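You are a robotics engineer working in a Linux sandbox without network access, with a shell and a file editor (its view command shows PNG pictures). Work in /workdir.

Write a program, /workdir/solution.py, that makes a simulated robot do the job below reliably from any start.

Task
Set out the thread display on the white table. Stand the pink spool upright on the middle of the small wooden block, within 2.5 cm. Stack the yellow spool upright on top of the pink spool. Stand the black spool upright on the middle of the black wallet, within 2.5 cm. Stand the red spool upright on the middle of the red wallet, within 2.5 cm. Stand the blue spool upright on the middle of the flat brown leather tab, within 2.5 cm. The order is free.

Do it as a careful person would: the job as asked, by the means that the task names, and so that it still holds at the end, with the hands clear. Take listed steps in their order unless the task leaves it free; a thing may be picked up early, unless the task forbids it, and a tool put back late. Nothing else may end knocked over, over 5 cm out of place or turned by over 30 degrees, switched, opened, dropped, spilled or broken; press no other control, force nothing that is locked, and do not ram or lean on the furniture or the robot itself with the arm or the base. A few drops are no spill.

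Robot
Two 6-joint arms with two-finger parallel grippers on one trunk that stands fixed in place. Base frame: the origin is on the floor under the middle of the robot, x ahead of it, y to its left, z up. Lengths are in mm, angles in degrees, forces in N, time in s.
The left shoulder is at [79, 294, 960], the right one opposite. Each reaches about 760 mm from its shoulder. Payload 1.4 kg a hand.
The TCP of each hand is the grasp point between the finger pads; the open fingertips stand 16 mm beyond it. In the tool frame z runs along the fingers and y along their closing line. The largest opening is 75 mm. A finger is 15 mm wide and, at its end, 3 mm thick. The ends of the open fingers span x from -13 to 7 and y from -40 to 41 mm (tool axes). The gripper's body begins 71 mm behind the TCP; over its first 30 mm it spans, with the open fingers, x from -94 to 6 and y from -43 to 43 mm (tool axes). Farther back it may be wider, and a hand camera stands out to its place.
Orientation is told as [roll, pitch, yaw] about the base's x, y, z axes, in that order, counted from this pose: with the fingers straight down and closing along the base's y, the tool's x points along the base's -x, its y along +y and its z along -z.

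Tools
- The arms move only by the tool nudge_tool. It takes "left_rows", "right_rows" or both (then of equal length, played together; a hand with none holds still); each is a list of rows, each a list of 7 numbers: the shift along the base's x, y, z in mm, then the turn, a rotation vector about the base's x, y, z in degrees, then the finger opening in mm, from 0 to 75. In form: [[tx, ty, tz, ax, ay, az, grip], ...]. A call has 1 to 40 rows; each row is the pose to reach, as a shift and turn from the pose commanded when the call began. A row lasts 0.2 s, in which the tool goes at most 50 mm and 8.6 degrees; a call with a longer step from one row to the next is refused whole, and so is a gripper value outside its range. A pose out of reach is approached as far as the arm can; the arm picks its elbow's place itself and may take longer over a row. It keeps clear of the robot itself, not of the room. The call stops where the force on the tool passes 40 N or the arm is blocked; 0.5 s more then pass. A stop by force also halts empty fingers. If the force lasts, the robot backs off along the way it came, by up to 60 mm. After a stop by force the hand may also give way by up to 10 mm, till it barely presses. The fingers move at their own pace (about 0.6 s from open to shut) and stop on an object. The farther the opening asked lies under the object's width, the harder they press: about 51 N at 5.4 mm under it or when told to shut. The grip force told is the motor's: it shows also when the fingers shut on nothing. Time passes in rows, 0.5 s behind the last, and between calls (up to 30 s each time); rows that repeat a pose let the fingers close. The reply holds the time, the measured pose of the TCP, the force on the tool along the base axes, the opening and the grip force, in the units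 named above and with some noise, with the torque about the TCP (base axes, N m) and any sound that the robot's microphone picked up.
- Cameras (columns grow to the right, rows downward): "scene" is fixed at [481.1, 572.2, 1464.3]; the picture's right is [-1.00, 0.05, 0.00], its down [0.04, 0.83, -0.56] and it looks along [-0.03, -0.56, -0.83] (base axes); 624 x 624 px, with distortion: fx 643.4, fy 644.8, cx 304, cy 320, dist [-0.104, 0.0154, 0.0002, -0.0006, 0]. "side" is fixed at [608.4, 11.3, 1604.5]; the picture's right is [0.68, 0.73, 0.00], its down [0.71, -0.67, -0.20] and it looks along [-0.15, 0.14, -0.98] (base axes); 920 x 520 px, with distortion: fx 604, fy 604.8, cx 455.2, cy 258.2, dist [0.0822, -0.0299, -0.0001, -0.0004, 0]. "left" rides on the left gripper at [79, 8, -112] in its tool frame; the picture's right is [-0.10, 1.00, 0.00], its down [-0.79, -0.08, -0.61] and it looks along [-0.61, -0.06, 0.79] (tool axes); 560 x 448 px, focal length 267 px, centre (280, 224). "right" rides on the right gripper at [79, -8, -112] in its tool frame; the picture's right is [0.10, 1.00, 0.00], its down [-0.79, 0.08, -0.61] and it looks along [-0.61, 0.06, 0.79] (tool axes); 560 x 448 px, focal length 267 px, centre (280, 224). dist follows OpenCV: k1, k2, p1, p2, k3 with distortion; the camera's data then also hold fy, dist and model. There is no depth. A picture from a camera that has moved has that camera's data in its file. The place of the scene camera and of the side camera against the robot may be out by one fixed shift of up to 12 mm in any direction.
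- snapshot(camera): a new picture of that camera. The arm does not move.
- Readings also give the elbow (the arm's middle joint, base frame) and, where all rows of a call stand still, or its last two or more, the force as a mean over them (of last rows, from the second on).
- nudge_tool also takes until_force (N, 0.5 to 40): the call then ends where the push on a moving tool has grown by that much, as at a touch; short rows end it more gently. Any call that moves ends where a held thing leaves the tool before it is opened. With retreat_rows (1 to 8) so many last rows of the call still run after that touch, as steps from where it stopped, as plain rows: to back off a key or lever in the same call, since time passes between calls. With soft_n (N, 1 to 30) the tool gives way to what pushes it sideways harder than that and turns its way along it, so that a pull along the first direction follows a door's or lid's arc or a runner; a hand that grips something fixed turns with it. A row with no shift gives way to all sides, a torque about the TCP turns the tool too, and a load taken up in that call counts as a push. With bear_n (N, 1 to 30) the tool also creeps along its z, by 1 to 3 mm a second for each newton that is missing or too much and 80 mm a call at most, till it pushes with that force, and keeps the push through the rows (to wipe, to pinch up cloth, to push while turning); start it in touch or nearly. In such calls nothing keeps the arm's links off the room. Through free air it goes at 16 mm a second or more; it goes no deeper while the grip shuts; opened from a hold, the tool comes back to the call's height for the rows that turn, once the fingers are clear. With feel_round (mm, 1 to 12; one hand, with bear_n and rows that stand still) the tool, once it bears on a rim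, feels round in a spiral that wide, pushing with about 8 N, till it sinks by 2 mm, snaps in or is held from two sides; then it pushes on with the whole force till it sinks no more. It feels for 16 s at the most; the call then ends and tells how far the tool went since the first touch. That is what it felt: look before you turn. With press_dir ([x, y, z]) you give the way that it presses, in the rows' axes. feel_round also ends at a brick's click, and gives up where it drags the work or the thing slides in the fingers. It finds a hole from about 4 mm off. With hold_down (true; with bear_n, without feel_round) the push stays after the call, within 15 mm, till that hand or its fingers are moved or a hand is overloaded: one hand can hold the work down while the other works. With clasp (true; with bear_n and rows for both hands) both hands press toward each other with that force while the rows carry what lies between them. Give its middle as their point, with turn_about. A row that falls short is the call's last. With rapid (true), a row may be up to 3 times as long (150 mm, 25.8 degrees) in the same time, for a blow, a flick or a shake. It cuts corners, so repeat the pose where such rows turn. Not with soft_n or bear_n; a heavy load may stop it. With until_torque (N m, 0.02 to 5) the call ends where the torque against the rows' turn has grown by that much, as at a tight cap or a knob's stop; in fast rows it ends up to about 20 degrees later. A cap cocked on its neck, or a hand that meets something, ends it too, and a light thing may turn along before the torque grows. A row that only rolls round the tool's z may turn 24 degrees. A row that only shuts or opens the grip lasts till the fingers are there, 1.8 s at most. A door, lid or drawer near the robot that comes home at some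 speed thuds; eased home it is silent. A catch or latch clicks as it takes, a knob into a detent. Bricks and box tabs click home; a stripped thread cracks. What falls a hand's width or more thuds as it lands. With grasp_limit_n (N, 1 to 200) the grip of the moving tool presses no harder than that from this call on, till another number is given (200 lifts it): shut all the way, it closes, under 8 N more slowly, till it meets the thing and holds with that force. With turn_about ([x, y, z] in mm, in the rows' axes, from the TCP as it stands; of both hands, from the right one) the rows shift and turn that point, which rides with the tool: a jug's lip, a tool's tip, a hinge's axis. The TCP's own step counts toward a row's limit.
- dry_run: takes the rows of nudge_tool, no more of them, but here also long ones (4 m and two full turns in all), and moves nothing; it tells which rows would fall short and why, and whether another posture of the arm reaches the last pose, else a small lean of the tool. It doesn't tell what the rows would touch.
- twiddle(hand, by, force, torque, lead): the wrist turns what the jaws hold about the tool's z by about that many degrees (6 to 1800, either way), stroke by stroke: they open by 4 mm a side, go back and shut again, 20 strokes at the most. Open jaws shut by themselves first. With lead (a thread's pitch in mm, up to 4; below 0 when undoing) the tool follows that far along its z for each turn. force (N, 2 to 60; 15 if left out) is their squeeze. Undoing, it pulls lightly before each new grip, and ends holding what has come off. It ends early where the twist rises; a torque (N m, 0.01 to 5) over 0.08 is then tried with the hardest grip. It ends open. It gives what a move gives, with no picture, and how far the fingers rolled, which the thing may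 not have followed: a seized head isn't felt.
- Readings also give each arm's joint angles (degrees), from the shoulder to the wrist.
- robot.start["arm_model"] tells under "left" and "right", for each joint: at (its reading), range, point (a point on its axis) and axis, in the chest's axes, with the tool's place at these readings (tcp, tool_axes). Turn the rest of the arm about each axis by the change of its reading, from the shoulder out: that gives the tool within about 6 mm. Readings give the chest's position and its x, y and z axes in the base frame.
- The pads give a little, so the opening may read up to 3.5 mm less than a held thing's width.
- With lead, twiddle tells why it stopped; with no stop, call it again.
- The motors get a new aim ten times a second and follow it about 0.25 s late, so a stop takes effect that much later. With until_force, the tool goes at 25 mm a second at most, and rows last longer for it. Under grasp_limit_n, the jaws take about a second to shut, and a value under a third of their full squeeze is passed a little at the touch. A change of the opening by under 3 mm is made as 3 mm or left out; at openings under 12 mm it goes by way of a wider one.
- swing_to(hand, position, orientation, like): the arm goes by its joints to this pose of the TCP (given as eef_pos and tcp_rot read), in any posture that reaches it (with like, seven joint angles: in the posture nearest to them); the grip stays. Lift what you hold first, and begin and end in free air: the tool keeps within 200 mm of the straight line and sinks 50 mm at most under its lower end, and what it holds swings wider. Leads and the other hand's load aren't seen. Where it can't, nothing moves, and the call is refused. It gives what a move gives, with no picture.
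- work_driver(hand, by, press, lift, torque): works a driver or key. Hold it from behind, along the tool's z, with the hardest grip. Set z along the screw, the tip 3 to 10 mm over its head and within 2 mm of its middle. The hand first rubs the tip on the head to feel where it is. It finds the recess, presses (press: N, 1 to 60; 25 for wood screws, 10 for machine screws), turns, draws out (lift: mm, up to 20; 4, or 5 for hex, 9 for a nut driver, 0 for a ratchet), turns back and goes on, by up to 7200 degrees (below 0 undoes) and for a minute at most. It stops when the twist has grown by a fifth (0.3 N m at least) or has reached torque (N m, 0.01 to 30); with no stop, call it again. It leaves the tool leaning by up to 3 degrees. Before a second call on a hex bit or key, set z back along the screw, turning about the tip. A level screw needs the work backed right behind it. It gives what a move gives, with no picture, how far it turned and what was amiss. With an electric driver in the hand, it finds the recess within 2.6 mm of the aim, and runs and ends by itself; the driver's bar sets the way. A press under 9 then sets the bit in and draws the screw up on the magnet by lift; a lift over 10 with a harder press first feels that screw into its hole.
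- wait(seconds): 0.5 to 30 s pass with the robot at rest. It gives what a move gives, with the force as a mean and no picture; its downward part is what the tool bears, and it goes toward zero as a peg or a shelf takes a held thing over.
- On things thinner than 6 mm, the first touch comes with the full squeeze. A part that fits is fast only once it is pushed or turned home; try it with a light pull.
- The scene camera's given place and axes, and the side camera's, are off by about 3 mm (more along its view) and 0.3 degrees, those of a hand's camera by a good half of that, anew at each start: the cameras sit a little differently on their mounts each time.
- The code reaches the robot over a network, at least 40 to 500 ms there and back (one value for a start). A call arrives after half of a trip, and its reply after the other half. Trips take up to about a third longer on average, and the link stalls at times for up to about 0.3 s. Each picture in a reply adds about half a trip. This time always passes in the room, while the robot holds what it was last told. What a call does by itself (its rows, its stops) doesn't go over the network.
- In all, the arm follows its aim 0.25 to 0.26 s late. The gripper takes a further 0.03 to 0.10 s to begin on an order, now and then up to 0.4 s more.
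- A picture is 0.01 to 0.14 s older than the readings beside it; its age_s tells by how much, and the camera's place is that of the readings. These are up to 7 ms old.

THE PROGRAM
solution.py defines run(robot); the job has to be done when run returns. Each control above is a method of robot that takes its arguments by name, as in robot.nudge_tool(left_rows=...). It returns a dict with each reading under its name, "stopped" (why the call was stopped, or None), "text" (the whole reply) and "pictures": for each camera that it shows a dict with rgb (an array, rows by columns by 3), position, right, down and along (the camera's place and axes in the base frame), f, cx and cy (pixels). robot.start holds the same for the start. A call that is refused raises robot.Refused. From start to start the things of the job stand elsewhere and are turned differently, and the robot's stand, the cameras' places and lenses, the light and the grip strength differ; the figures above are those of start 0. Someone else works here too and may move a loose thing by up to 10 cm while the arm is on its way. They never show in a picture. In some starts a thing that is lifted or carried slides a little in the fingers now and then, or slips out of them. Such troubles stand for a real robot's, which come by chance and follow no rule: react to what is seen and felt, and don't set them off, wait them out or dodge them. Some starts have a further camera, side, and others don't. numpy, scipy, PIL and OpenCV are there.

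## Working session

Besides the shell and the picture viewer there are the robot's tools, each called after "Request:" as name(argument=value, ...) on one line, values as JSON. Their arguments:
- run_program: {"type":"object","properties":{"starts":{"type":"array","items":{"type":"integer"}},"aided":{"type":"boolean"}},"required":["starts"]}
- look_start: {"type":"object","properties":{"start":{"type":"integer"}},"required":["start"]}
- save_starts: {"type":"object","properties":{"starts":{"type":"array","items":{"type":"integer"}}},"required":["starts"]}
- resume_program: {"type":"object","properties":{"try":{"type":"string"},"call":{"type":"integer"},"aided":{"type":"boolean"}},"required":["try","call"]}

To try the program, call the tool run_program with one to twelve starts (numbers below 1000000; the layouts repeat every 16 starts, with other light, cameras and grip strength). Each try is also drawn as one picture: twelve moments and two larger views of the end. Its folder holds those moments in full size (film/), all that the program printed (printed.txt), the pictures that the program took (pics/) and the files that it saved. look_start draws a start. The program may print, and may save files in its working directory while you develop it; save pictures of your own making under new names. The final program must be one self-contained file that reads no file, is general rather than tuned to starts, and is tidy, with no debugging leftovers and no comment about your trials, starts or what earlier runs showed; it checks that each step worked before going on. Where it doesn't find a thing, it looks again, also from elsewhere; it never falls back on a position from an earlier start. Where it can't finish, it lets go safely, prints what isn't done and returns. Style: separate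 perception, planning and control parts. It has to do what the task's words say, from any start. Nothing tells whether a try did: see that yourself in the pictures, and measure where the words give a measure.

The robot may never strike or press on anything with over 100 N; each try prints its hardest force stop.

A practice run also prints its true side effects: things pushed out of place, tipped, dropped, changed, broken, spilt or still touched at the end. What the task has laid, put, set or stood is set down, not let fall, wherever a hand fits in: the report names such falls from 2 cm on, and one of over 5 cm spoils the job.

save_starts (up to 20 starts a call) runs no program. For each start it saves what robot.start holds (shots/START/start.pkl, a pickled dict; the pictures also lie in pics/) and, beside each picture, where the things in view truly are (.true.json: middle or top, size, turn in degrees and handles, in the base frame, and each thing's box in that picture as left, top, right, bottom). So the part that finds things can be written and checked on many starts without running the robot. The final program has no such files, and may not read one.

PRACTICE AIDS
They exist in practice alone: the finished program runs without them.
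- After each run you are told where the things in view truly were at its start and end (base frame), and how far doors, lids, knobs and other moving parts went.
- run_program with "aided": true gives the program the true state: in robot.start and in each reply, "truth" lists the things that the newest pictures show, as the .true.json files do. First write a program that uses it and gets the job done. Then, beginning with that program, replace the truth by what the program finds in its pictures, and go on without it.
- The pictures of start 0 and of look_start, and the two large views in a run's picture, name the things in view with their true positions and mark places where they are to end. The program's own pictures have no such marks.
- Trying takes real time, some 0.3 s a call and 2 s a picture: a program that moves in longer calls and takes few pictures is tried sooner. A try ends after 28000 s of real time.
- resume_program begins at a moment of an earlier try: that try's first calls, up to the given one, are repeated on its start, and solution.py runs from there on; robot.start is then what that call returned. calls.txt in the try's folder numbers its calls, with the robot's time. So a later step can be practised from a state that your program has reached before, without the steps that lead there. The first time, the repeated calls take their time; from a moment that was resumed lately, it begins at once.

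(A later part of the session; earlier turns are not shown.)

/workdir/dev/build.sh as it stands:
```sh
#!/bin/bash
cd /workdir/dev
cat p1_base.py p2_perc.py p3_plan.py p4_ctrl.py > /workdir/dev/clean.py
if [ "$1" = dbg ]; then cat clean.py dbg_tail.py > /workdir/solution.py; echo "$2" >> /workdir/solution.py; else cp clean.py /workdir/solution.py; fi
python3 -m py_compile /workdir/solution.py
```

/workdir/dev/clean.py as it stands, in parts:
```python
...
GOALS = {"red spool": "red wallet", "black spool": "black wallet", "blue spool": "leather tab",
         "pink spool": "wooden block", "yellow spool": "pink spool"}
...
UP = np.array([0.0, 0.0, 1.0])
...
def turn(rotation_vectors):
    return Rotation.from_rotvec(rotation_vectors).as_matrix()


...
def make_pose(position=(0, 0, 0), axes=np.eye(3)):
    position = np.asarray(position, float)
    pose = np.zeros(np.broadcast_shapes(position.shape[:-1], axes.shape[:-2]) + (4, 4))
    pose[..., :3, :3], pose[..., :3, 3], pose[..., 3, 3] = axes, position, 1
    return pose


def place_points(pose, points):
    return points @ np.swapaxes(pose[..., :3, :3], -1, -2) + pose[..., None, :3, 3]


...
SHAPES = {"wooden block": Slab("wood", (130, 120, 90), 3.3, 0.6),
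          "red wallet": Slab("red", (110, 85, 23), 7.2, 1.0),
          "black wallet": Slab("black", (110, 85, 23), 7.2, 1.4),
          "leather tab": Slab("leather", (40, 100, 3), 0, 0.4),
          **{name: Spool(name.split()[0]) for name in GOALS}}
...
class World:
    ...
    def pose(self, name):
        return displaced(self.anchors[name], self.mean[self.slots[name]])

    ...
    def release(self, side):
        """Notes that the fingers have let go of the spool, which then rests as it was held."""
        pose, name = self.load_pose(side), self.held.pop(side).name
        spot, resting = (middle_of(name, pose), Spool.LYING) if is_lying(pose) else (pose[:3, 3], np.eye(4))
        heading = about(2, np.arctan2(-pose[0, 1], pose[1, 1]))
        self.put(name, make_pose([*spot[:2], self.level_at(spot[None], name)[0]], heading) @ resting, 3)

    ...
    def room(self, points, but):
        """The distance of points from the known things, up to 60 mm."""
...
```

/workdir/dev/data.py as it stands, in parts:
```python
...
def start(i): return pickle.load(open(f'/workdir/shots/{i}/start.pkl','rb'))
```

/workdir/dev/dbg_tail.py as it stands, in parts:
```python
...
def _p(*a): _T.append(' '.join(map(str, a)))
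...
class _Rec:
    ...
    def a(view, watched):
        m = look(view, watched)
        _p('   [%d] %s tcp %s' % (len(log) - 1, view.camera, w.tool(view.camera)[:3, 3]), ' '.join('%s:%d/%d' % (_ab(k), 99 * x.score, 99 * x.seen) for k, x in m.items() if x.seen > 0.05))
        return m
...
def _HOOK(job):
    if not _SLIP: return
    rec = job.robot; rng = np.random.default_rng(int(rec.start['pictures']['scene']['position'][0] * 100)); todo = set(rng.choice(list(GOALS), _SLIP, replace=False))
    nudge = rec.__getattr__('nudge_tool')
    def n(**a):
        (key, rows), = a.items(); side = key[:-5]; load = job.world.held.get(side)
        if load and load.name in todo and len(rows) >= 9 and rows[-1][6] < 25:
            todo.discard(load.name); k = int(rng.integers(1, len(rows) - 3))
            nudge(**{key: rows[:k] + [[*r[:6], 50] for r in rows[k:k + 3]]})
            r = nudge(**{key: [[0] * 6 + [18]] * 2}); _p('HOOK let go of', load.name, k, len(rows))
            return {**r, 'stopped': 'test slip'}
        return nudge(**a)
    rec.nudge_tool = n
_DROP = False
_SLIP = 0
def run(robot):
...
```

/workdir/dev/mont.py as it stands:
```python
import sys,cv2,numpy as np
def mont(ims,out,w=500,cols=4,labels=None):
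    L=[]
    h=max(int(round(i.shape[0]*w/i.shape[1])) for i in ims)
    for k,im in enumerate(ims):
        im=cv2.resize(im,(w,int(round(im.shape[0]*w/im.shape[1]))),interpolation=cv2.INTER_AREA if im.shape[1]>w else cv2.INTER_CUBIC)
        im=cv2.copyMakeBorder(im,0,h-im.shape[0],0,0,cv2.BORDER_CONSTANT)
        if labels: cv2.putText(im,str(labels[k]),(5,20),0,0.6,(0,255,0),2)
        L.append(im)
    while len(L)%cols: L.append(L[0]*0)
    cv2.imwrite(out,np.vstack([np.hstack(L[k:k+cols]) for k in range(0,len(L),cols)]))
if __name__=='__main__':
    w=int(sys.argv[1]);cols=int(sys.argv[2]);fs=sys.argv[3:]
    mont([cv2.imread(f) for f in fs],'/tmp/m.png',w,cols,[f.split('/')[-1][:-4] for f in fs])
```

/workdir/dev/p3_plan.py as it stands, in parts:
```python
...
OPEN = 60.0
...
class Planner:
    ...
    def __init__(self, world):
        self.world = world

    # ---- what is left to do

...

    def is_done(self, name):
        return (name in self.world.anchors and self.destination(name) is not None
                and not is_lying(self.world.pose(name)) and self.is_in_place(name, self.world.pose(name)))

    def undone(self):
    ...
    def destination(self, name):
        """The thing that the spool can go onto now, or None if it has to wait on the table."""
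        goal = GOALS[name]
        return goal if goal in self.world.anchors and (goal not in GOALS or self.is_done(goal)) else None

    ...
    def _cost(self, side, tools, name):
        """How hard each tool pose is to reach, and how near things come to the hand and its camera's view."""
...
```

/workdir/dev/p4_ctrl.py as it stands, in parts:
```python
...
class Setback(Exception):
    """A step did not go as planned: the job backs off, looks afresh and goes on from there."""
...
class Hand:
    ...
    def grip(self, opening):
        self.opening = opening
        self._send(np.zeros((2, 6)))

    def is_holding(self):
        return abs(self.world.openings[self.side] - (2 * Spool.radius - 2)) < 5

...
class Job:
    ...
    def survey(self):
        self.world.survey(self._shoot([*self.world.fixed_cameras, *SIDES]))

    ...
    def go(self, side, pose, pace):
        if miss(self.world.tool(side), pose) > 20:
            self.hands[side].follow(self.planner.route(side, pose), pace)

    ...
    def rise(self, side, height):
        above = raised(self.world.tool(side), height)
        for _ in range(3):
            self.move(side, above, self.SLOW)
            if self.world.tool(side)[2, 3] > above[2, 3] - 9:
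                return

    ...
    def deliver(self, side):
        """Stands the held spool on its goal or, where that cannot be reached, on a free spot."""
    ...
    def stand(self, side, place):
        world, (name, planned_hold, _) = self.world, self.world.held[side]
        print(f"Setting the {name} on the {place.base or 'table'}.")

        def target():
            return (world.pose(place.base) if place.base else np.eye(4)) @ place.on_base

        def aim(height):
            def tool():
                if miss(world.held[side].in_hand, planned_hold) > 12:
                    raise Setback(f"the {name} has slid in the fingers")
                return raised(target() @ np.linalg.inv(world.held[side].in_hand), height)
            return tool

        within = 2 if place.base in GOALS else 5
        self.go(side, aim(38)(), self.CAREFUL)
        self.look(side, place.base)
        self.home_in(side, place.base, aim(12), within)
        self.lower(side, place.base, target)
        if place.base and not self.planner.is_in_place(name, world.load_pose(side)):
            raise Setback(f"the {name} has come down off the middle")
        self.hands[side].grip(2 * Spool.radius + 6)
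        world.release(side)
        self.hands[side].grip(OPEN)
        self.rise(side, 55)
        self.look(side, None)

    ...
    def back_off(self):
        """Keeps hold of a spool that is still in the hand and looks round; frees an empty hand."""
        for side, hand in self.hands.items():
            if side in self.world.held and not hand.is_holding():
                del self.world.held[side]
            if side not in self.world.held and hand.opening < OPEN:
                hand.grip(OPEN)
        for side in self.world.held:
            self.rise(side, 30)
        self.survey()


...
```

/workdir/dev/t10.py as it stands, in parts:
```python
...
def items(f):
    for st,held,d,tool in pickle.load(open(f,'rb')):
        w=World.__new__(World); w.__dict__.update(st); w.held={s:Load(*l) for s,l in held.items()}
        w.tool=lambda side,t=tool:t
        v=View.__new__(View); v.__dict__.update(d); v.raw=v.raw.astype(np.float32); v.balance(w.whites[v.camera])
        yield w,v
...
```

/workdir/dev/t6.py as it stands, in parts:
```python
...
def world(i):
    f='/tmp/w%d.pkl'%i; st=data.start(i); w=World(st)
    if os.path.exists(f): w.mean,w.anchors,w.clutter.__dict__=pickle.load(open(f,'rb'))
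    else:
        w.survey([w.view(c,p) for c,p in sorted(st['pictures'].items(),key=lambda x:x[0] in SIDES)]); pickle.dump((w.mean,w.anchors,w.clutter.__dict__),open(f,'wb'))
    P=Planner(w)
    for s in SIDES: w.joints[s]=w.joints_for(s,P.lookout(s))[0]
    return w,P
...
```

Request:
run_program(starts=[48,49,50,51,52,53], aided=true)

```text
start 48: the program ran to its end; ended at 308 s after 199 calls; force stops 0; side effects: none; picture: runs/016_start48/film.png
truly, at the start (base frame, mm): thread spool middle [470.0, 180.0, 678.0], turned 46.0 degrees; wooden riser block middle [600.0, 270.0, 695.0], turned -142.0 degrees; thread spool middle [463.0, 67.0, 678.0], turned -171.0 degrees; thread spool middle [574.0, 120.0, 678.0], turned -83.0 degrees; leather wallet middle [726.0, 112.0, 662.0], turned -85.0 degrees; thread spool middle [557.0, -13.0, 678.0], turned -39.0 degrees; leather wallet middle [720.0, -20.0, 662.0], turned 180.0 degrees; thread spool middle [470.0, -20.0, 678.0], turned 180.0 degrees; leather cuff tab middle [490.0, -100.0, 651.0], turned 180.0 degrees; loafer middle [505.0, -310.0, 692.0], turned -48.0 degrees; slipper middle [665.0, -210.0, 690.0], turned -40.0 degrees; trainer middle [642.0, 515.0, 1023.0], turned -52.0 degrees
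truly, at the end (base frame, mm): thread spool middle [603.0, 272.0, 768.0], turned 44.0 degrees; wooden riser block middle [600.0, 270.0, 695.0], turned -142.0 degrees; thread spool middle [601.0, 272.0, 824.0], turned -151.0 degrees; thread spool middle [720.0, 115.0, 701.0], turned -91.0 degrees; leather wallet middle [726.0, 112.0, 662.0], turned -85.0 degrees; thread spool middle [718.0, -25.0, 701.0], turned -56.0 degrees; leather wallet middle [720.0, -20.0, 662.0], turned 180.0 degrees; thread spool middle [491.0, -100.0, 681.0], turned -170.0 degrees; leather cuff tab middle [490.0, -100.0, 651.0], turned 180.0 degrees; loafer middle [505.0, -310.0, 692.0], turned -48.0 degrees; slipper middle [665.0, -210.0, 690.0], turned -40.0 degrees; trainer middle [642.0, 515.0, 1023.0], turned -52.0 degrees
Taking the red spool with the right hand.
Setting the red spool on the red wallet.
Taking the black spool with the left hand.
Setting the black spool on the black wallet.
Setback: the left hand was stopped: test slip.
Taking the black spool with the left hand.
Setting the black spool on the black wallet.
Taking the blue spool with the left hand.
Setting the blue spool on the leather tab.
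Setback: the left hand was stopped: test slip.
Taking the blue spool with the left hand.
Setting the blue spool on the leather tab.
Taking the pink spool with the left hand.
Setting the pink spool on the wooden block.
Taking the yellow spool with the left hand.
Setting the yellow spool on the pink spool.
All five spools stand in their places.
cpu 66 calls 200

start 49: the program ran to its end; ended at 314 s after 164 calls; force stops 0; side effects: spool was dropped, not set down; picture: runs/016_start49/film.png
truly, at the start (base frame, mm): thread spool middle [420.0, 194.0, 678.0], turned -50.0 degrees; wooden riser block middle [550.0, 270.0, 695.0], turned -142.0 degrees; thread spool middle [420.0, 60.0, 678.0], turned 180.0 degrees; thread spool middle [519.0, 90.0, 678.0], turned -122.0 degrees; leather wallet middle [670.0, 110.0, 662.0], turned 180.0 degrees; thread spool middle [534.0, -28.0, 678.0], turned -8.0 degrees; leather wallet middle [670.0, -20.0, 662.0], turned 180.0 degrees; thread spool middle [420.0, -20.0, 678.0], turned 180.0 degrees; leather cuff tab middle [407.0, -102.0, 651.0], turned 45.0 degrees; loafer middle [455.0, -310.0, 692.0], turned -48.0 degrees; slipper middle [615.0, -210.0, 690.0], turned -40.0 degrees; trainer middle [592.0, 515.0, 1023.0], turned -52.0 degrees
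truly, at the end (base frame, mm): thread spool middle [557.0, 271.0, 768.0], turned -38.0 degrees; wooden riser block middle [550.0, 270.0, 695.0], turned -142.0 degrees; thread spool middle [558.0, 272.0, 824.0], turned -149.0 degrees; thread spool middle [672.0, 109.0, 701.0], turned -130.0 degrees; leather wallet middle [670.0, 110.0, 662.0], turned 180.0 degrees; thread spool middle [666.0, -17.0, 701.0], turned -6.0 degrees; leather wallet middle [670.0, -20.0, 662.0], turned 180.0 degrees; thread spool middle [412.0, -103.0, 681.0], turned 168.0 degrees; leather cuff tab middle [407.0, -102.0, 651.0], turned 45.0 degrees; loafer middle [455.0, -310.0, 692.0], turned -48.0 degrees; trainer middle [592.0, 515.0, 1023.0], turned -52.0 degrees; slipper middle [615.0, -210.0, 690.0], turned -40.0 degrees
Taking the red spool with the right hand.
Setting the red spool on the red wallet.
Setback: the right hand was stopped: test slip.
Taking the black spool with the left hand.
Setting the black spool on the black wallet.
Taking the blue spool with the left hand.
Setback: the blue spool is not where it was.
Taking the blue spool with the left hand.
Setting the blue spool on the leather tab.
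Setback: the left hand was stopped: test slip.
Taking the pink spool with the left hand.
Setting the pink spool on the wooden block.
Taking the yellow spool with the left hand.
Setting the yellow spool on the pink spool.
All five spools stand in their places.
cpu 58 calls 165

start 50: the program ran to its end; ended at 289 s after 178 calls; force stops 0; side effects: spool was dropped, not set down; picture: runs/016_start50/film.png
truly, at the start (base frame, mm): thread spool middle [428.0, 125.0, 678.0], turned 152.0 degrees; wooden riser block middle [550.0, 220.0, 695.0], turned -142.0 degrees; thread spool middle [412.0, 28.0, 678.0], turned 22.0 degrees; thread spool middle [566.0, 49.0, 678.0], turned -82.0 degrees; leather wallet middle [704.0, 54.0, 662.0], turned -28.0 degrees; thread spool middle [541.0, -84.0, 678.0], turned 65.0 degrees; leather wallet middle [670.0, -70.0, 662.0], turned 180.0 degrees; thread spool middle [424.0, -75.0, 678.0], turned 40.0 degrees; leather cuff tab middle [440.0, -150.0, 651.0], turned 180.0 degrees; trainer middle [592.0, 465.0, 1023.0], turned -52.0 degrees; loafer middle [455.0, -360.0, 692.0], turned -48.0 degrees
truly, at the end (base frame, mm): thread spool middle [550.0, 221.0, 768.0], turned 176.0 degrees; wooden riser block middle [550.0, 220.0, 695.0], turned -142.0 degrees; thread spool middle [552.0, 221.0, 824.0], turned 59.0 degrees; thread spool middle [693.0, 40.0, 701.0], turned -117.0 degrees; leather wallet middle [704.0, 54.0, 662.0], turned -28.0 degrees; thread spool middle [671.0, -72.0, 701.0], turned 62.0 degrees; leather wallet middle [670.0, -70.0, 662.0], turned 180.0 degrees; thread spool middle [440.0, -151.0, 681.0], turned 53.0 degrees; leather cuff tab middle [440.0, -150.0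, 651.0], turned 180.0 degrees; loafer middle [455.0, -360.0, 692.0], turned -48.0 degrees; trainer middle [592.0, 465.0, 1023.0], turned -52.0 degrees; slipper middle [615.0, -260.0, 690.0], turned -40.0 degrees
Taking the red spool with the right hand.
Setting the red spool on the red wallet.
Setback: the right hand was stopped: test slip.
Taking the red spool with the right hand.
Setting the red spool on the red wallet.
Taking the black spool with the left hand.
Setting the black spool on the black wallet.
Setback: the left hand was stopped: test slip.
Taking the blue spool with the left hand.
Setback: the blue spool is not where it was.
Taking the blue spool with the left hand.
Setting the blue spool on the leather tab.
Taking the pink spool with the left hand.
Setting the pink spool on the wooden block.
Taking the yellow spool with the left hand.
Setting the yellow spool on the pink spool.
All five spools stand in their places.
cpu 77 calls 179

start 51: the program ran to its end; ended at 306 s after 198 calls; force stops 0; side effects: none; picture: runs/016_start51/film.png
truly, at the start (base frame, mm): thread spool middle [421.0, 114.0, 678.0], turned -19.0 degrees; wooden riser block middle [550.0, 220.0, 695.0], turned -142.0 degrees; thread spool middle [413.0, 30.0, 678.0], turned 24.0 degrees; thread spool middle [501.0, 74.0, 678.0], turned 27.0 degrees; leather wallet middle [676.0, 54.0, 662.0], turned 169.0 degrees; thread spool middle [510.0, -69.0, 678.0], turned -68.0 degrees; leather wallet middle [670.0, -70.0, 662.0], turned 180.0 degrees; thread spool middle [420.0, -70.0, 678.0], turned 180.0 degrees; leather cuff tab middle [440.0, -150.0, 651.0], turned 180.0 degrees; trainer middle [592.0, 465.0, 1023.0], turned -52.0 degrees; loafer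 middle [455.0, -360.0, 692.0], turned -48.0 degrees; slipper middle [615.0, -260.0, 690.0], turned -40.0 degrees
truly, at the end (base frame, mm): thread spool middle [558.0, 220.0, 768.0], turned -6.0 degrees; wooden riser block middle [550.0, 220.0, 695.0], turned -142.0 degrees; thread spool middle [560.0, 221.0, 824.0], turned 55.0 degrees; thread spool middle [678.0, 55.0, 701.0], turned 9.0 degrees; leather wallet middle [676.0, 54.0, 662.0], turned 169.0 degrees; thread spool middle [679.0, -71.0, 701.0], turned -83.0 degrees; leather wallet middle [670.0, -70.0, 662.0], turned 180.0 degrees; thread spool middle [441.0, -153.0, 681.0], turned 167.0 degrees; leather cuff tab middle [440.0, -150.0, 651.0], turned 180.0 degrees; loafer middle [455.0, -360.0, 692.0], turned -48.0 degrees; trainer middle [592.0, 465.0, 1023.0], turned -52.0 degrees; slipper middle [615.0, -260.0, 690.0], turned -40.0 degrees
Taking the red spool with the right hand.
Setting the red spool on the red wallet.
Taking the black spool with the left hand.
Setting the black spool on the black wallet.
Setback: the left hand was stopped: test slip.
Taking the black spool with the left hand.
Setting the black spool on the black wallet.
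Taking the blue spool with the left hand.
Setting the blue spool on the leather tab.
Taking the pink spool with the left hand.
Setting the pink spool on the wooden block.
Taking the yellow spool with the left hand.
Setting the yellow spool on the pink spool.
Setback: the left hand was stopped: test slip.
Taking the yellow spool with the left hand.
Setting the yellow spool on the pink spool.
All five spools stand in their places.
cpu 79 calls 199

start 52: the program ran to its end; ended at 0 s after 0 calls; force stops 0; side effects: none; picture: runs/016_start52/film.png
truly, at the start (base frame, mm): thread spool middle [430.0, 99.0, 678.0], turned -19.0 degrees; wooden riser block middle [550.0, 220.0, 695.0], turned -142.0 degrees; thread spool middle [419.0, 33.0, 678.0], turned -128.0 degrees; thread spool middle [550.0, 49.0, 678.0], turned 105.0 degrees; leather wallet middle [670.0, 60.0, 662.0], turned 180.0 degrees; thread spool middle [555.0, -52.0, 678.0], turned -52.0 degrees; leather wallet middle [662.0, -65.0, 662.0], turned -179.0 degrees; thread spool middle [422.0, -54.0, 678.0], turned -156.0 degrees; leather cuff tab middle [440.0, -150.0, 651.0], turned 180.0 degrees; trainer middle [592.0, 465.0, 1023.0], turned -52.0 degrees; loafer middle [455.0, -360.0, 692.0], turned -48.0 degrees
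truly, at the end (base frame, mm): thread spool middle [430.0, 99.0, 678.0], turned -19.0 degrees; wooden riser block middle [550.0, 220.0, 695.0], turned -142.0 degrees; thread spool middle [419.0, 33.0, 678.0], turned -128.0 degrees; thread spool middle [550.0, 49.0, 678.0], turned 105.0 degrees; leather wallet middle [670.0, 60.0, 662.0], turned 180.0 degrees; thread spool middle [555.0, -52.0, 678.0], turned -52.0 degrees; leather wallet middle [662.0, -65.0, 662.0], turned -179.0 degrees; thread spool middle [422.0, -54.0, 678.0], turned -156.0 degrees; leather cuff tab middle [440.0, -150.0, 651.0], turned 180.0 degrees; trainer middle [592.0, 465.0, 1023.0], turned -52.0 degrees; loafer middle [455.0, -360.0, 692.0], turned -48.0 degrees
Traceback (most recent call last):
  File "solution.py", line 1576, in run
    job = Job(rec); _trace(job); job.run()
                    ~~~~~~^^^^^
  File "solution.py", line 1557, in _trace
    _HOOK(job)
    ~~~~~^^^^^
  File "solution.py", line 1560, in _HOOK
    rec = job.robot; rng = np.random.default_rng(int(rec.start['pictures']['scene']['position'][0] * 100)); todo = set(rng.choice(list(GOALS), _SLIP, replace=False))
                           ~~~~~~~~~~~~~~~~~~~~~^^^^^^^^^^^^^^^^^^^^^^^^^^^^^^^^^^^^^^^^^^^^^^^^^^^^^^^^^^
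  File "numpy/random/_generator.pyx", line 5082, in numpy.random._generator.default_rng
  File "numpy/random/_pcg64.pyx", line 123, in numpy.random._pcg64.PCG64.__init__
  File "numpy/random/bit_generator.pyx", line 535, in numpy.random.bit_generator.BitGenerator.__init__
  File "numpy/random/bit_generator.pyx", line 315, in numpy.random.bit_generator.SeedSequence.__init__
  File "numpy/random/bit_generator.pyx", line 389, in numpy.random.bit_generator.SeedSequence.get_assembled_entropy
  File "numpy/random/bit_generator.pyx", line 140, in numpy.random.bit_generator._coerce_to_uint32_array
  File "numpy/random/bit_generator.pyx", line 70, in numpy.random.bit_generator._int_to_uint32_array
ValueError: expected non-negative integer

cpu 0 calls 1

start 53: the program ran to its end; ended at 320 s after 193 calls; force stops 0; side effects: none; picture: runs/016_start53/film.png
truly, at the start (base frame, mm): thread spool middle [412.0, 101.0, 678.0], turned -126.0 degrees; wooden riser block middle [550.0, 220.0, 695.0], turned -142.0 degrees; thread spool middle [420.0, 22.0, 678.0], turned -96.0 degrees; thread spool middle [510.0, 65.0, 678.0], turned -37.0 degrees; leather wallet middle [670.0, 60.0, 662.0], turned 180.0 degrees; thread spool middle [524.0, -64.0, 678.0], turned -70.0 degrees; leather wallet middle [645.0, -54.0, 662.0], turned -174.0 degrees; thread spool middle [420.0, -70.0, 678.0], turned 180.0 degrees; leather cuff tab middle [440.0, -150.0, 651.0], turned 180.0 degrees; loafer middle [455.0, -360.0, 692.0], turned -48.0 degrees; slipper middle [615.0, -260.0, 690.0], turned -40.0 degrees; trainer middle [592.0, 465.0, 1023.0], turned -52.0 degrees
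truly, at the end (base frame, mm): thread spool middle [553.0, 220.0, 768.0], turned -122.0 degrees; wooden riser block middle [550.0, 220.0, 695.0], turned -142.0 degrees; thread spool middle [552.0, 220.0, 824.0], turned -9.0 degrees; thread spool middle [674.0, 61.0, 701.0], turned -6.0 degrees; leather wallet middle [670.0, 60.0, 662.0], turned 180.0 degrees; thread spool middle [649.0, -52.0, 701.0], turned -73.0 degrees; leather wallet middle [645.0, -54.0, 662.0], turned -174.0 degrees; thread spool middle [441.0, -153.0, 681.0], turned -137.0 degrees; leather cuff tab middle [440.0, -150.0, 651.0], turned -180.0 degrees; loafer middle [455.0, -360.0, 692.0], turned -48.0 degrees; trainer middle [592.0, 465.0, 1023.0], turned -52.0 degrees; slipper middle [615.0, -260.0, 690.0], turned -40.0 degrees
Taking the red spool with the right hand.
Setting the red spool on the red wallet.
Taking the black spool with the left hand.
Setting the black spool on the black wallet.
Taking the blue spool with the left hand.
Setting the blue spool on the leather tab.
Taking the pink spool with the left hand.
Setting the pink spool on the wooden block.
Setback: the left hand was stopped: test slip.
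Taking the pink spool with the left hand.
Setting the pink spool on the wooden block.
Taking the yellow spool with the left hand.
Setting the yellow spool on the pink spool.
Setback: the left hand was stopped: test slip.
Taking the yellow spool with the left hand.
Setting the yellow spool on the pink spool.
All five spools stand in their places.
cpu 62 calls 194
```

```bash
cd /workdir/runs; for r in 48 49 50 51 53; do echo == $r; grep -A9 HOOK 016_start$r/trace.txt | grep -E 'HOOK|survey|PICK'; done; cat 016_start49/printed.txt | tail -5; ls 016_start49
```

```text
== 48
HOOK let go of black spool 10 22
   [52] survey missing [] new {'blas': [628.0, 101.0, -0.0, 0]}
   [57] survey missing [] new {}
PICK cost 2.6 pitch 60 yaw -3 table -0.9
HOOK let go of blue spool 4 14
   [108] survey missing [] new {'blus': [469.0, -21.0, -0.0, 0]}
   [113] survey missing [] new {}
PICK cost 0.1 pitch 38 yaw -54 table -0.8
== 49
HOOK let go of red spool 16 21
   [25] survey missing [] new {'reds': [662.0, -19.0, 24.0, 0]}
   [30] survey missing [] new {}
PICK cost 0.2 pitch 45 yaw -1 table 3.1
HOOK let go of blue spool 8 12
   [85] survey missing [] new {'blus': [410.0, -104.0, 3.0, 0]}
   [90] survey missing [] new {}
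PICK cost 0.3 pitch 30 yaw -17 table 1.4
== 50
HOOK let go of red spool 8 22
   [23] survey missing [] new {'reds': [567.0, -69.0, -0.0, 0]}
   [28] survey missing [] new {}
PICK cost 0.9 pitch 54 yaw 17 table -1.4
HOOK let go of black spool 17 23
   [78] survey missing [] new {'blas': [697.0, 48.0, 23.0, 0]}
   [83] survey missing [] new {}
PICK cost 0.1 pitch 38 yaw -53 table 2.7
   [89] survey missing [] new {'blus': [496.0, -59.0, -0.0, 0]}
   [94] survey missing [] new {}
== 51
HOOK let go of black spool 2 22
   [56] survey missing [] new {'blas': [491.0, 74.0, -0.0, 0]}
   [61] survey missing [] new {}
PICK cost 0.5 pitch 45 yaw 4 table 4.9
HOOK let go of yellow spool 6 23
   [162] survey missing [] new {'yels': [400.0, 28.0, 0.0, 0]}
   [167] survey missing [] new {}
PICK cost 0.1 pitch 30 yaw -39 table 3.9
== 53
HOOK let go of pink spool 5 19
   [110] survey missing [] new {'pins': [409.0, 101.0, 0.0, 0]}
   [115] survey missing [] new {}
PICK cost 1.0 pitch 14 yaw -14 table -1.7
HOOK let go of yellow spool 10 40
   [161] survey missing [] new {'yels': [424.0, 27.0, 0.0, 0]}
   [166] survey missing [] new {}
PICK cost 0.6 pitch 45 yaw -93 table -0.8
Setting the pink spool on the wooden block.
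Taking the yellow spool with the left hand.
Setting the yellow spool on the pink spool.
All five spools stand in their places.
cpu 58 calls 165
calls.txt
film
film.png
log.pkl
pics
printed.txt
solution.py
trace.txt
```

```bash
cd /workdir/dev; cat > ed.py <<'EOF'
def sub(f,a,b):
    s=open(f).read(); assert s.count(a)==1,(f,a,s.count(a)); open(f,'w').write(s.replace(a,b))
EOF
python3 - <<'EOF'
from ed import sub
sub('p3_plan.py','''        self.world = world

    # ---- what''','''        self.world, self.fallen = world, set()

    # ---- what''')
sub('p3_plan.py','''    def is_done(self, name):
        return (name in self.world.anchors and self.destination(name) is not None
''','''    def is_done(self, name):
        """Whether the spool stands on its goal; one that fell there has yet to be set down."""
        return (name in self.world.anchors and name not in self.fallen and self.destination(name) is not None
''')
sub('p4_ctrl.py','''        for side, hand in self.hands.items():
            if side in self.world.held and not hand.is_holding():
                del self.world.held[side]
            if side not in self.world.held and hand.opening < OPEN:
                hand.grip(OPEN)
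        for side in self.world.held:
            self.rise(side, 30)
        self.survey()
''','''        for side, hand in self.hands.items():
            if side in self.world.held:
                self.rise(side, 30)
                if not hand.is_holding():
                    self.planner.fallen.add(self.world.held.pop(side).name)
            if side not in self.world.held and hand.opening < OPEN:
                hand.grip(OPEN)
        self.survey()
''')
sub('p4_ctrl.py','''        world.release(side)
''','''        world.release(side)
        self.planner.fallen.discard(name)
''')
sub('dbg_tail.py','''    if not _SLIP: return
    rec = job.robot; rng = np.random.default_rng(int(rec.start['pictures']['scene']['position'][0] * 100)); todo = set(rng.choice(list(GOALS), _SLIP, replace=False))
''','''    rec = job.robot; rng = np.random.default_rng(abs(int(rec.start['pictures']['scene']['position'][0] * 100))); todo = set(rng.choice(list(GOALS), _SLIP, replace=False))
    tip = set(rng.choice(list(GOALS), _TIP, replace=False)); deliver = job.deliver; w = job.world
    def d(side):
        name, in_hand, _ = w.held[side]
        if name not in tip: return deliver(side)
        tip.discard(name); tool = w.tool(side); goal = w.pose(GOALS[name])[:3, 3]; N = 600
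        spots = (tool[:3, 3] + rng.uniform(0, .8, (N, 1)) * (goal - tool[:3, 3]) + rng.normal(0, 25, (N, 3))) * [1, 1, 0] + np.outer(rng.uniform(45, 62, N), UP)
        tools = make_pose(spots, turn(rng.normal(0, .8, (N, 3))) @ tool[:3, :3]); loads = tools @ in_hand
        c = job.planner._cost(side, tools, name) + 99 * (np.abs(loads[:, 2, 2]) > .72) + 99 * (w.room(place_points(loads, SHAPES[name].hull), []).min(-1) < 20) + rng.uniform(0, 5, N)
        _p('HOOK tips', name, c.min()); job.go(side, tools[c.argmin()], 20); job.hands[side].grip(50); job.rise(side, 40); job.hands[side].grip(18)
        raise Setback('test tip')
    job.deliver = d
''')
sub('dbg_tail.py','_SLIP = 0','_SLIP = _TIP = 0')
EOF
./build.sh dbg '_TIP = 2'
```

```text
(no output)
```

Request:
run_program(starts=[54,55,56,57], aided=true)

```text
start 54: the program ran to its end; ended at 821 s after 426 calls; force stops 0; side effects: spool tipped; picture: runs/017_start54/film.png
truly, at the start (base frame, mm): thread spool middle [430.0, 113.0, 678.0], turned -64.0 degrees; wooden riser block middle [550.0, 220.0, 695.0], turned -142.0 degrees; thread spool middle [420.0, 10.0, 678.0], turned 180.0 degrees; thread spool middle [541.0, 62.0, 678.0], turned 143.0 degrees; leather wallet middle [705.0, 97.0, 662.0], turned 82.0 degrees; thread spool middle [522.0, -70.0, 678.0], turned 133.0 degrees; leather wallet middle [670.0, -70.0, 662.0], turned -180.0 degrees; thread spool middle [420.0, -70.0, 678.0], turned 180.0 degrees; leather cuff tab middle [440.0, -150.0, 651.0], turned -180.0 degrees; trainer middle [592.0, 465.0, 1023.0], turned -52.0 degrees
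truly, at the end (base frame, mm): thread spool middle [429.0, 153.0, 664.0], turned -39.0 degrees; wooden riser block middle [550.0, 220.0, 695.0], turned -142.0 degrees; thread spool middle [420.0, 10.0, 678.0], turned 180.0 degrees; thread spool middle [697.0, 93.0, 701.0], turned 95.0 degrees; leather wallet middle [705.0, 97.0, 662.0], turned 82.0 degrees; thread spool middle [678.0, -69.0, 701.0], turned 113.0 degrees; leather wallet middle [670.0, -70.0, 662.0], turned -180.0 degrees; thread spool middle [440.0, -153.0, 681.0], turned 176.0 degrees; leather cuff tab middle [440.0, -150.0, 651.0], turned -180.0 degrees; loafer middle [455.0, -360.0, 692.0], turned -48.0 degrees; trainer middle [592.0, 465.0, 1023.0], turned -52.0 degrees; slipper middle [615.0, -260.0, 690.0], turned -40.0 degrees
Taking the red spool with the right hand.
Setting the red spool on the red wallet.
Taking the black spool with the left hand.
Setback: test tip.
Taking the black spool with the left hand.
Setting the black spool on the black wallet.
Taking the blue spool with the left hand.
Setting the blue spool on the leather tab.
Taking the pink spool with the left hand.
Setback: test tip.
Taking the pink spool with the left hand.
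Setback: the pink spool is not where it was.
Taking the pink spool with the left hand.
Setback: the pink spool is not where it was.
Taking the pink spool with the left hand.
Setback: the pink spool is not where it was.
Taking the pink spool with the left hand.
Setback: the pink spool is not where it was.
Taking the pink spool with the left hand.
Setback: the pink spool is not where it was.
Taking the pink spool with the left hand.
Setback: the pink spool is not where it was.
Taking the pink spool with the left hand.
Setback: the pink spool is not where it was.
Taking the pink spool with the left hand.
Setback: the pink spool is not where it was.
Taking the pink spool with the left hand.
Setback: the pink spool is not where it was.
Taking the pink spool with the left hand.
Setback: the pink spool is not where it was.
Taking the pink spool with the left hand.
Setback: the pink spool is not where it was.
Taking the pink spool with the left hand.
Setback: the pink spool is not where it was.
Taking the pink spool with the left hand.
Setback: the pink spool is not where it was.
Taking the pink spool with the left hand.
Setback: the pink spool is not where it was.
Taking the pink spool with the left hand.
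Setback: the pink spool is not where it was.
Taking the pink spool with the left hand.
Setback: the pink spool is not where it was.
Taking the pink spool with the left hand.
Setback: the pink spool is not where it was.
Taking the pink spool with the left hand.
Setback: the pink spool is not where it was.
Taking the pink spool with the left hand.
Setback: the pink spool is not where it was.
Not done: the pink spool does not stand on the wooden block.
Not done: the yellow spool does not stand on the pink spool.
cpu 295 calls 427

start 55: the program ran to its end; ended at 1000 s after 479 calls; force stops 0; side effects: spool tipped; picture: runs/017_start55/film.png
truly, at the start (base frame, mm): thread spool middle [422.0, 110.0, 678.0], turned 155.0 degrees; wooden riser block middle [550.0, 220.0, 695.0], turned -142.0 degrees; thread spool middle [420.0, 41.0, 678.0], turned -39.0 degrees; thread spool middle [530.0, 58.0, 678.0], turned 102.0 degrees; leather wallet middle [670.0, 60.0, 662.0], turned 180.0 degrees; thread spool middle [511.0, -56.0, 678.0], turned -39.0 degrees; leather wallet middle [670.0, -70.0, 662.0], turned 180.0 degrees; thread spool middle [421.0, -53.0, 678.0], turned -119.0 degrees; leather cuff tab middle [440.0, -150.0, 651.0], turned 180.0 degrees; loafer middle [455.0, -360.0, 692.0], turned -48.0 degrees; trainer middle [592.0, 465.0, 1023.0], turned -52.0 degrees; slipper middle [615.0, -260.0, 690.0], turned -40.0 degrees
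truly, at the end (base frame, mm): thread spool middle [556.0, 220.0, 768.0], turned -159.0 degrees; wooden riser block middle [550.0, 220.0, 695.0], turned -142.0 degrees; thread spool middle [558.0, 219.0, 824.0], turned -10.0 degrees; thread spool middle [674.0, 59.0, 701.0], turned 67.0 degrees; leather wallet middle [670.0, 60.0, 662.0], turned 180.0 degrees; thread spool middle [674.0, -73.0, 701.0], turned -156.0 degrees; leather wallet middle [670.0, -70.0, 662.0], turned 180.0 degrees; thread spool middle [446.0, -148.0, 681.0], turned -167.0 degrees; leather cuff tab middle [440.0, -150.0, 651.0], turned 180.0 degrees; loafer middle [455.0, -360.0, 692.0], turned -48.0 degrees; trainer middle [592.0, 465.0, 1023.0], turned -52.0 degrees; slipper middle [621.0, -258.0, 690.0], turned -42.0 degrees
Taking the red spool with the right hand.
Setback: test tip.
Taking the black spool with the left hand.
Setting the black spool on the black wallet.
Taking the blue spool with the left hand.
Setback: test tip.
Taking the pink spool with the left hand.
Setting the pink spool on the wooden block.
Taking the yellow spool with the left hand.
Setting the yellow spool on the pink spool.
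Taking the blue spool with the left hand.
Setback: the blue spool is not where it was.
Taking the blue spool with the left hand.
Setback: the blue spool is not where it was.
Taking the blue spool with the left hand.
Setback: the blue spool is not where it was.
Taking the blue spool with the left hand.
Setback: the blue spool is not where it was.
Taking the blue spool with the left hand.
Setback: the blue spool is not where it was.
Taking the red spool with the right hand.
Setback: the right hand was stopped: stopped in row 2 (right hand): the arm was blocked (hand on something outside); the commanded pose is now the measured one.
Taking the blue spool with the left hand.
Setback: the blue spool is not where it was.
Taking the red spool with the right hand.
Setback: the right hand was stopped: stopped in row 3 (right hand): the arm was blocked (hand on something outside); the commanded pose is now the measured one.
Taking the blue spool with the left hand.
Setting the blue spool on the leather tab.
Setback: the left hand was stopped: row 1 steps farther than a row can; nothing moved.
Setting the blue spool on the leather tab.
Setback: the left hand was stopped: row 1 steps farther than a row can; nothing moved.
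Setting the blue spool on the leather tab.
Setback: the left hand was stopped: row 1 steps farther than a row can; nothing moved.
Setting the blue spool on the leather tab.
Setback: the left hand was stopped: row 1 steps farther than a row can; nothing moved.
Setting the blue spool on the table.
Setback: the left hand was stopped: row 1 steps farther than a row can; nothing moved.
Setting the blue spool on the table.
Taking the blue spool with the right hand.
Setting the blue spool on the leather tab.
Taking the red spool with the left hand.
Setting the red spool on the red wallet.
All five spools stand in their places.
cpu 197 calls 480

start 56: the program ran to its end; ended at 917 s after 664 calls; force stops 0; side effects: spool tipped; red spool tipped; spool is still touched; picture: runs/017_start56/film.png
truly, at the start (base frame, mm): thread spool middle [415.0, 69.0, 678.0], turned 178.0 degrees; wooden riser block middle [550.0, 170.0, 695.0], turned -142.0 degrees; thread spool middle [420.0, -40.0, 678.0], turned 180.0 degrees; thread spool middle [554.0, -12.0, 678.0], turned -145.0 degrees; leather wallet middle [694.0, 6.0, 662.0], turned 97.0 degrees; thread spool middle [539.0, -111.0, 678.0], turned 75.0 degrees; leather wallet middle [670.0, -120.0, 662.0], turned 180.0 degrees; thread spool middle [423.0, -128.0, 678.0], turned 53.0 degrees; leather cuff tab middle [440.0, -200.0, 651.0], turned 180.0 degrees; trainer middle [592.0, 415.0, 1023.0], turned -52.0 degrees
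truly, at the end (base frame, mm): thread spool middle [560.0, 167.0, 768.0], turned -161.0 degrees; wooden riser block middle [550.0, 170.0, 695.0], turned -142.0 degrees; thread spool middle [561.0, 168.0, 824.0], turned -153.0 degrees; thread spool middle [685.0, 2.0, 701.0], turned 177.0 degrees; leather wallet middle [694.0, 6.0, 662.0], turned 97.0 degrees; thread spool middle [549.0, -86.0, 664.0], turned -35.0 degrees; leather wallet middle [670.0, -120.0, 662.0], turned 180.0 degrees; thread spool middle [483.0, 66.0, 678.0], turned -41.0 degrees; leather cuff tab middle [418.0, -201.0, 651.0], turned -180.0 degrees; trainer middle [592.0, 415.0, 1023.0], turned -52.0 degrees; slipper middle [615.0, -310.0, 690.0], turned -40.0 degrees
Taking the red spool with the right hand.
Setback: test tip.
Taking the black spool with the right hand.
Setting the black spool on the black wallet.
Taking the blue spool with the left hand.
Setback: test tip.
Taking the pink spool with the left hand.
Setting the pink spool on the wooden block.
Taking the yellow spool with the left hand.
Setting the yellow spool on the pink spool.
Taking the blue spool with the right hand.
Setting the blue spool on the leather tab.
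Setback: the spool does not come down.
Setting the blue spool on the leather tab.
Setback: the spool does not come down.
Setting the blue spool on the leather tab.
Setback: the spool does not come down.
Setting the blue spool on the leather tab.
Setback: the spool does not come down.
Setting the blue spool on the table.
Setback: the spool does not come down.
Setting the blue spool on the table.
Setback: the spool does not come down.
Setting the blue spool on the table.
Setback: the spool does not come down.
Setting the blue spool on the table.
Setback: the spool does not come down.
Setting the blue spool on the table.
Setback: the spool does not come down.
Setting the blue spool on the table.
Setback: the spool does not come down.
Setting the blue spool on the table.
Setback: the spool does not come down.
Setting the blue spool on the table.
Setback: the spool does not come down.
Setting the blue spool on the table.
Setback: the spool does not come down.
Setting the blue spool on the table.
Setback: the spool does not come down.
Setting the blue spool on the table.
Setback: the spool does not come down.
Setting the blue spool on the table.
Setback: the spool does not come down.
Setting the blue spool on the table.
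Setback: the spool does not come down.
Setting the blue spool on the table.
Setback: the spool does not come down.
Setting the blue spool on the table.
Setback: the spool does not come down.
Setting the blue spool on the table.
Setback: the spool does not come down.
Setting the blue spool on the table.
Setback: the spool does not come down.
Setting the blue spool on the table.
Setback: the spool does not come down.
Not done: the red spool does not stand on the red wallet.
Not done: the blue spool does not stand on the leather tab.
cpu 225 calls 665

start 57: the program ran to its end; ended at 475 s after 291 calls; force stops 0; side effects: none; picture: runs/017_start57/film.png
truly, at the start (base frame, mm): thread spool middle [437.0, 44.0, 678.0], turned -87.0 degrees; wooden riser block middle [550.0, 170.0, 695.0], turned -142.0 degrees; thread spool middle [427.0, -44.0, 678.0], turned -89.0 degrees; thread spool middle [551.0, -18.0, 678.0], turned -64.0 degrees; leather wallet middle [670.0, 10.0, 662.0], turned 180.0 degrees; thread spool middle [538.0, -107.0, 678.0], turned -99.0 degrees; leather wallet middle [670.0, -120.0, 662.0], turned 180.0 degrees; thread spool middle [435.0, -126.0, 678.0], turned 76.0 degrees; leather cuff tab middle [440.0, -200.0, 651.0], turned 180.0 degrees; trainer middle [592.0, 415.0, 1023.0], turned -52.0 degrees; loafer middle [455.0, -410.0, 692.0], turned -48.0 degrees
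truly, at the end (base frame, mm): thread spool middle [556.0, 169.0, 768.0], turned -67.0 degrees; wooden riser block middle [550.0, 170.0, 695.0], turned -142.0 degrees; thread spool middle [556.0, 171.0, 824.0], turned -126.0 degrees; thread spool middle [669.0, 10.0, 701.0], turned -114.0 degrees; leather wallet middle [670.0, 10.0, 662.0], turned 180.0 degrees; thread spool middle [676.0, -122.0, 701.0], turned -118.0 degrees; leather wallet middle [670.0, -120.0, 662.0], turned 180.0 degrees; thread spool middle [441.0, -201.0, 681.0], turned 25.0 degrees; leather cuff tab middle [440.0, -200.0, 651.0], turned 180.0 degrees; loafer middle [455.0, -410.0, 692.0], turned -48.0 degrees; trainer middle [592.0, 415.0, 1023.0], turned -52.0 degrees; slipper middle [615.0, -310.0, 690.0], turned -40.0 degrees
Taking the red spool with the right hand.
Setback: test tip.
Taking the black spool with the right hand.
Setting the black spool on the black wallet.
Taking the blue spool with the right hand.
Setting the blue spool on the leather tab.
Taking the pink spool with the left hand.
Setting the pink spool on the wooden block.
Taking the yellow spool with the left hand.
Setback: test tip.
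Taking the yellow spool with the left hand.
Setting the yellow spool on the pink spool.
Taking the red spool with the left hand.
Setting the red spool on the table.
Setback: the left hand was stopped: stopped in row 40 (left hand): the held thing left the tool; the commanded pose is now the measured one.
Taking the red spool with the right hand.
Setting the red spool on the table.
Taking the red spool with the right hand.
Setting the red spool on the red wallet.
All five spools stand in their places.
cpu 97 calls 292
```

```bash
cd /workdir/runs; grep -A32 'HOOK tips pink' 017_start54/trace.txt | cut -c1-170; echo ======; grep -n -A30 'Setting the yellow' 017_start55/trace.txt | tail -16 | cut -c1-170
```

```text
HOOK tips pink spool 1.474925944156146
Setback: test tip.
   [139] survey missing [] new {'pins': [448.0, 171.0, 15.0, 2]}
   [144] survey missing [] new {}
PICK cost 5.8 pitch 50 yaw 50 table 2.2
Taking the pink spool with the left hand.
   [146] left tcp [419.  139.5  92.9] woob:86/89 blaw:91/89 blas:90/99 pins:97/99
   [148] left tcp [417.3 134.9  65.3] woob:84/75 blaw:92/93 blas:79/99 pins:61/77
      homed 2 calls, miss [ 0.  -1.2  1.7] [-0.2  0.3  0.1] elbow 105
   [150] left tcp [417.5 133.5  35.2] woob:79/57 blaw:84/95 blas:74/96 pins:49/99
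Setback: the pink spool is not where it was.
   [154] survey missing ['pins'] new {}
   [159] survey missing [] new {'pins': [448.0, 171.0, 15.0, 2]}
PICK cost 5.9 pitch 50 yaw 50 table 1.6
Taking the pink spool with the left hand.
   [161] left tcp [418.3 141.9  91.8] woob:86/88 blaw:94/84 blas:87/99 pins:76/99
   [163] left tcp [418.3 135.7  66.6] woob:85/76 blaw:92/91 blas:84/99 pins:79/83
      homed 2 calls, miss [-0.8 -2.   0.4] [ 0.2 -0.4 -0.4] elbow 105
   [165] left tcp [416.9 133.2  35.2] woob:78/57 blaw:87/95 blas:76/97 pins:38/99
Setback: the pink spool is not where it was.
   [169] survey missing [] new {'pins': [437.0, 159.0, 0.0, 0]}
   [174] survey missing [] new {'pins': [449.0, 171.0, 15.0, 2]}
PICK cost 5.8 pitch 50 yaw 50 table 1.4
Taking the pink spool with the left hand.
   [176] left tcp [417.9 143.   90. ] woob:86/87 blaw:94/83 blas:86/99 pins:73/99
   [178] left tcp [418.4 135.2  66.9] woob:85/76 blaw:93/90 blas:83/99 pins:74/79
      homed 2 calls, miss [-0.5 -2.   0.1] [-0.4 -0.3 -0.2] elbow 104
   [180] left tcp [417.5 132.8  35.9] woob:78/58 blaw:88/95 blas:74/97 pins:31/99
Setback: the pink spool is not where it was.
   [184] survey missing [] new {'pins': [437.0, 159.0, 0.0, 0]}
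   [189] survey missing [] new {'pins': [449.0, 171.0, 15.0, 2]}
PICK cost 5.9 pitch 50 yaw 50 table 1.1
Taking the pink spool with the left hand.
======
96-      homed 4 calls, miss [ 0.1 -3.   2.6] [-0.5 -0.4 -0.3] elbow 86
97-   [150] left tcp [491.2 -28.   33.4] redw:91/69 leat:86/56 reds:84/45 blus:50/31
98-Setback: the blue spool is not where it was.
99-   [154] survey missing [] new {'blus': [488.0, -16.0, 15.0, 2]}
100-   [159] survey missing [] new {}
101-PICK cost 8.3 pitch 46 yaw -79 table 3.4
102-Taking the blue spool with the left hand.
103-   [161] left tcp [488.5 -24.9  92.6] redw:92/82 leat:90/99 reds:92/94 blus:93/99
104-   [163] left tcp [488.9 -27.3  68.3] redw:92/74 leat:89/99 reds:95/84 blus:90/99
105-      homed 2 calls, miss [ 0.8 -0.6 -1.3] [-0.3  0.1 -0. ] elbow 86
106-   [166] left tcp [489.2 -27.5  31.7] redw:90/68 leat:87/48 reds:82/44 blus:50/22
107-Setback: the blue spool is not where it was.
108-   [170] survey missing [] new {'blus': [488.0, -16.0, 15.0, 2]}
109-   [175] survey missing [] new {}
110-PICK cost 8.1 pitch 46 yaw -79 table 3.4
111-Taking the blue spool with the left hand.
```

```bash
cd /workdir/dev; export OMP_NUM_THREADS=1; (DRAW=146,148,150 W=600 C=3 python3 passive.py 017_start54 | tail -3; cp /tmp/m.png /tmp/a.png; DRAW=161,163,166 W=600 C=3 python3 passive.py 017_start55 | tail -3; python3 -c "
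import cv2,numpy as np
cv2.imwrite('/tmp/m.png',np.vstack([cv2.imread('/tmp/a.png'),cv2.imread('/tmp/m.png')]))")
```

```text
reds last look: err xyz, height, tilt, true tilt: -8 2 2 0 2 1  mean [-7.5  1.6  1.8  0.5  2.2  1. ]
blas last look: err xyz, height, tilt, true tilt: 7 1 -1 0 2 1  mean [ 7.2  0.6 -0.7  0.5  2.3  1. ]
blus last look: err xyz, height, tilt, true tilt: -0 1 1 0 1 1  mean [-0.1  0.7  1.   0.5  0.8  1. ]
blas last look: err xyz, height, tilt, true tilt: -1 1 -0 0 1 1  mean [-1.3  1.4 -0.3  0.5  1.2  1. ]
pins last look: err xyz, height, tilt, true tilt: -5 0 3 0 2 0  mean [-4.9  0.1  3.4  0.   2.   0. ]
yels last look: err xyz, height, tilt, true tilt: 0 -0 -1 2 0 0  mean [ 0.2 -0.4 -0.8  2.   0.4  0. ]
```

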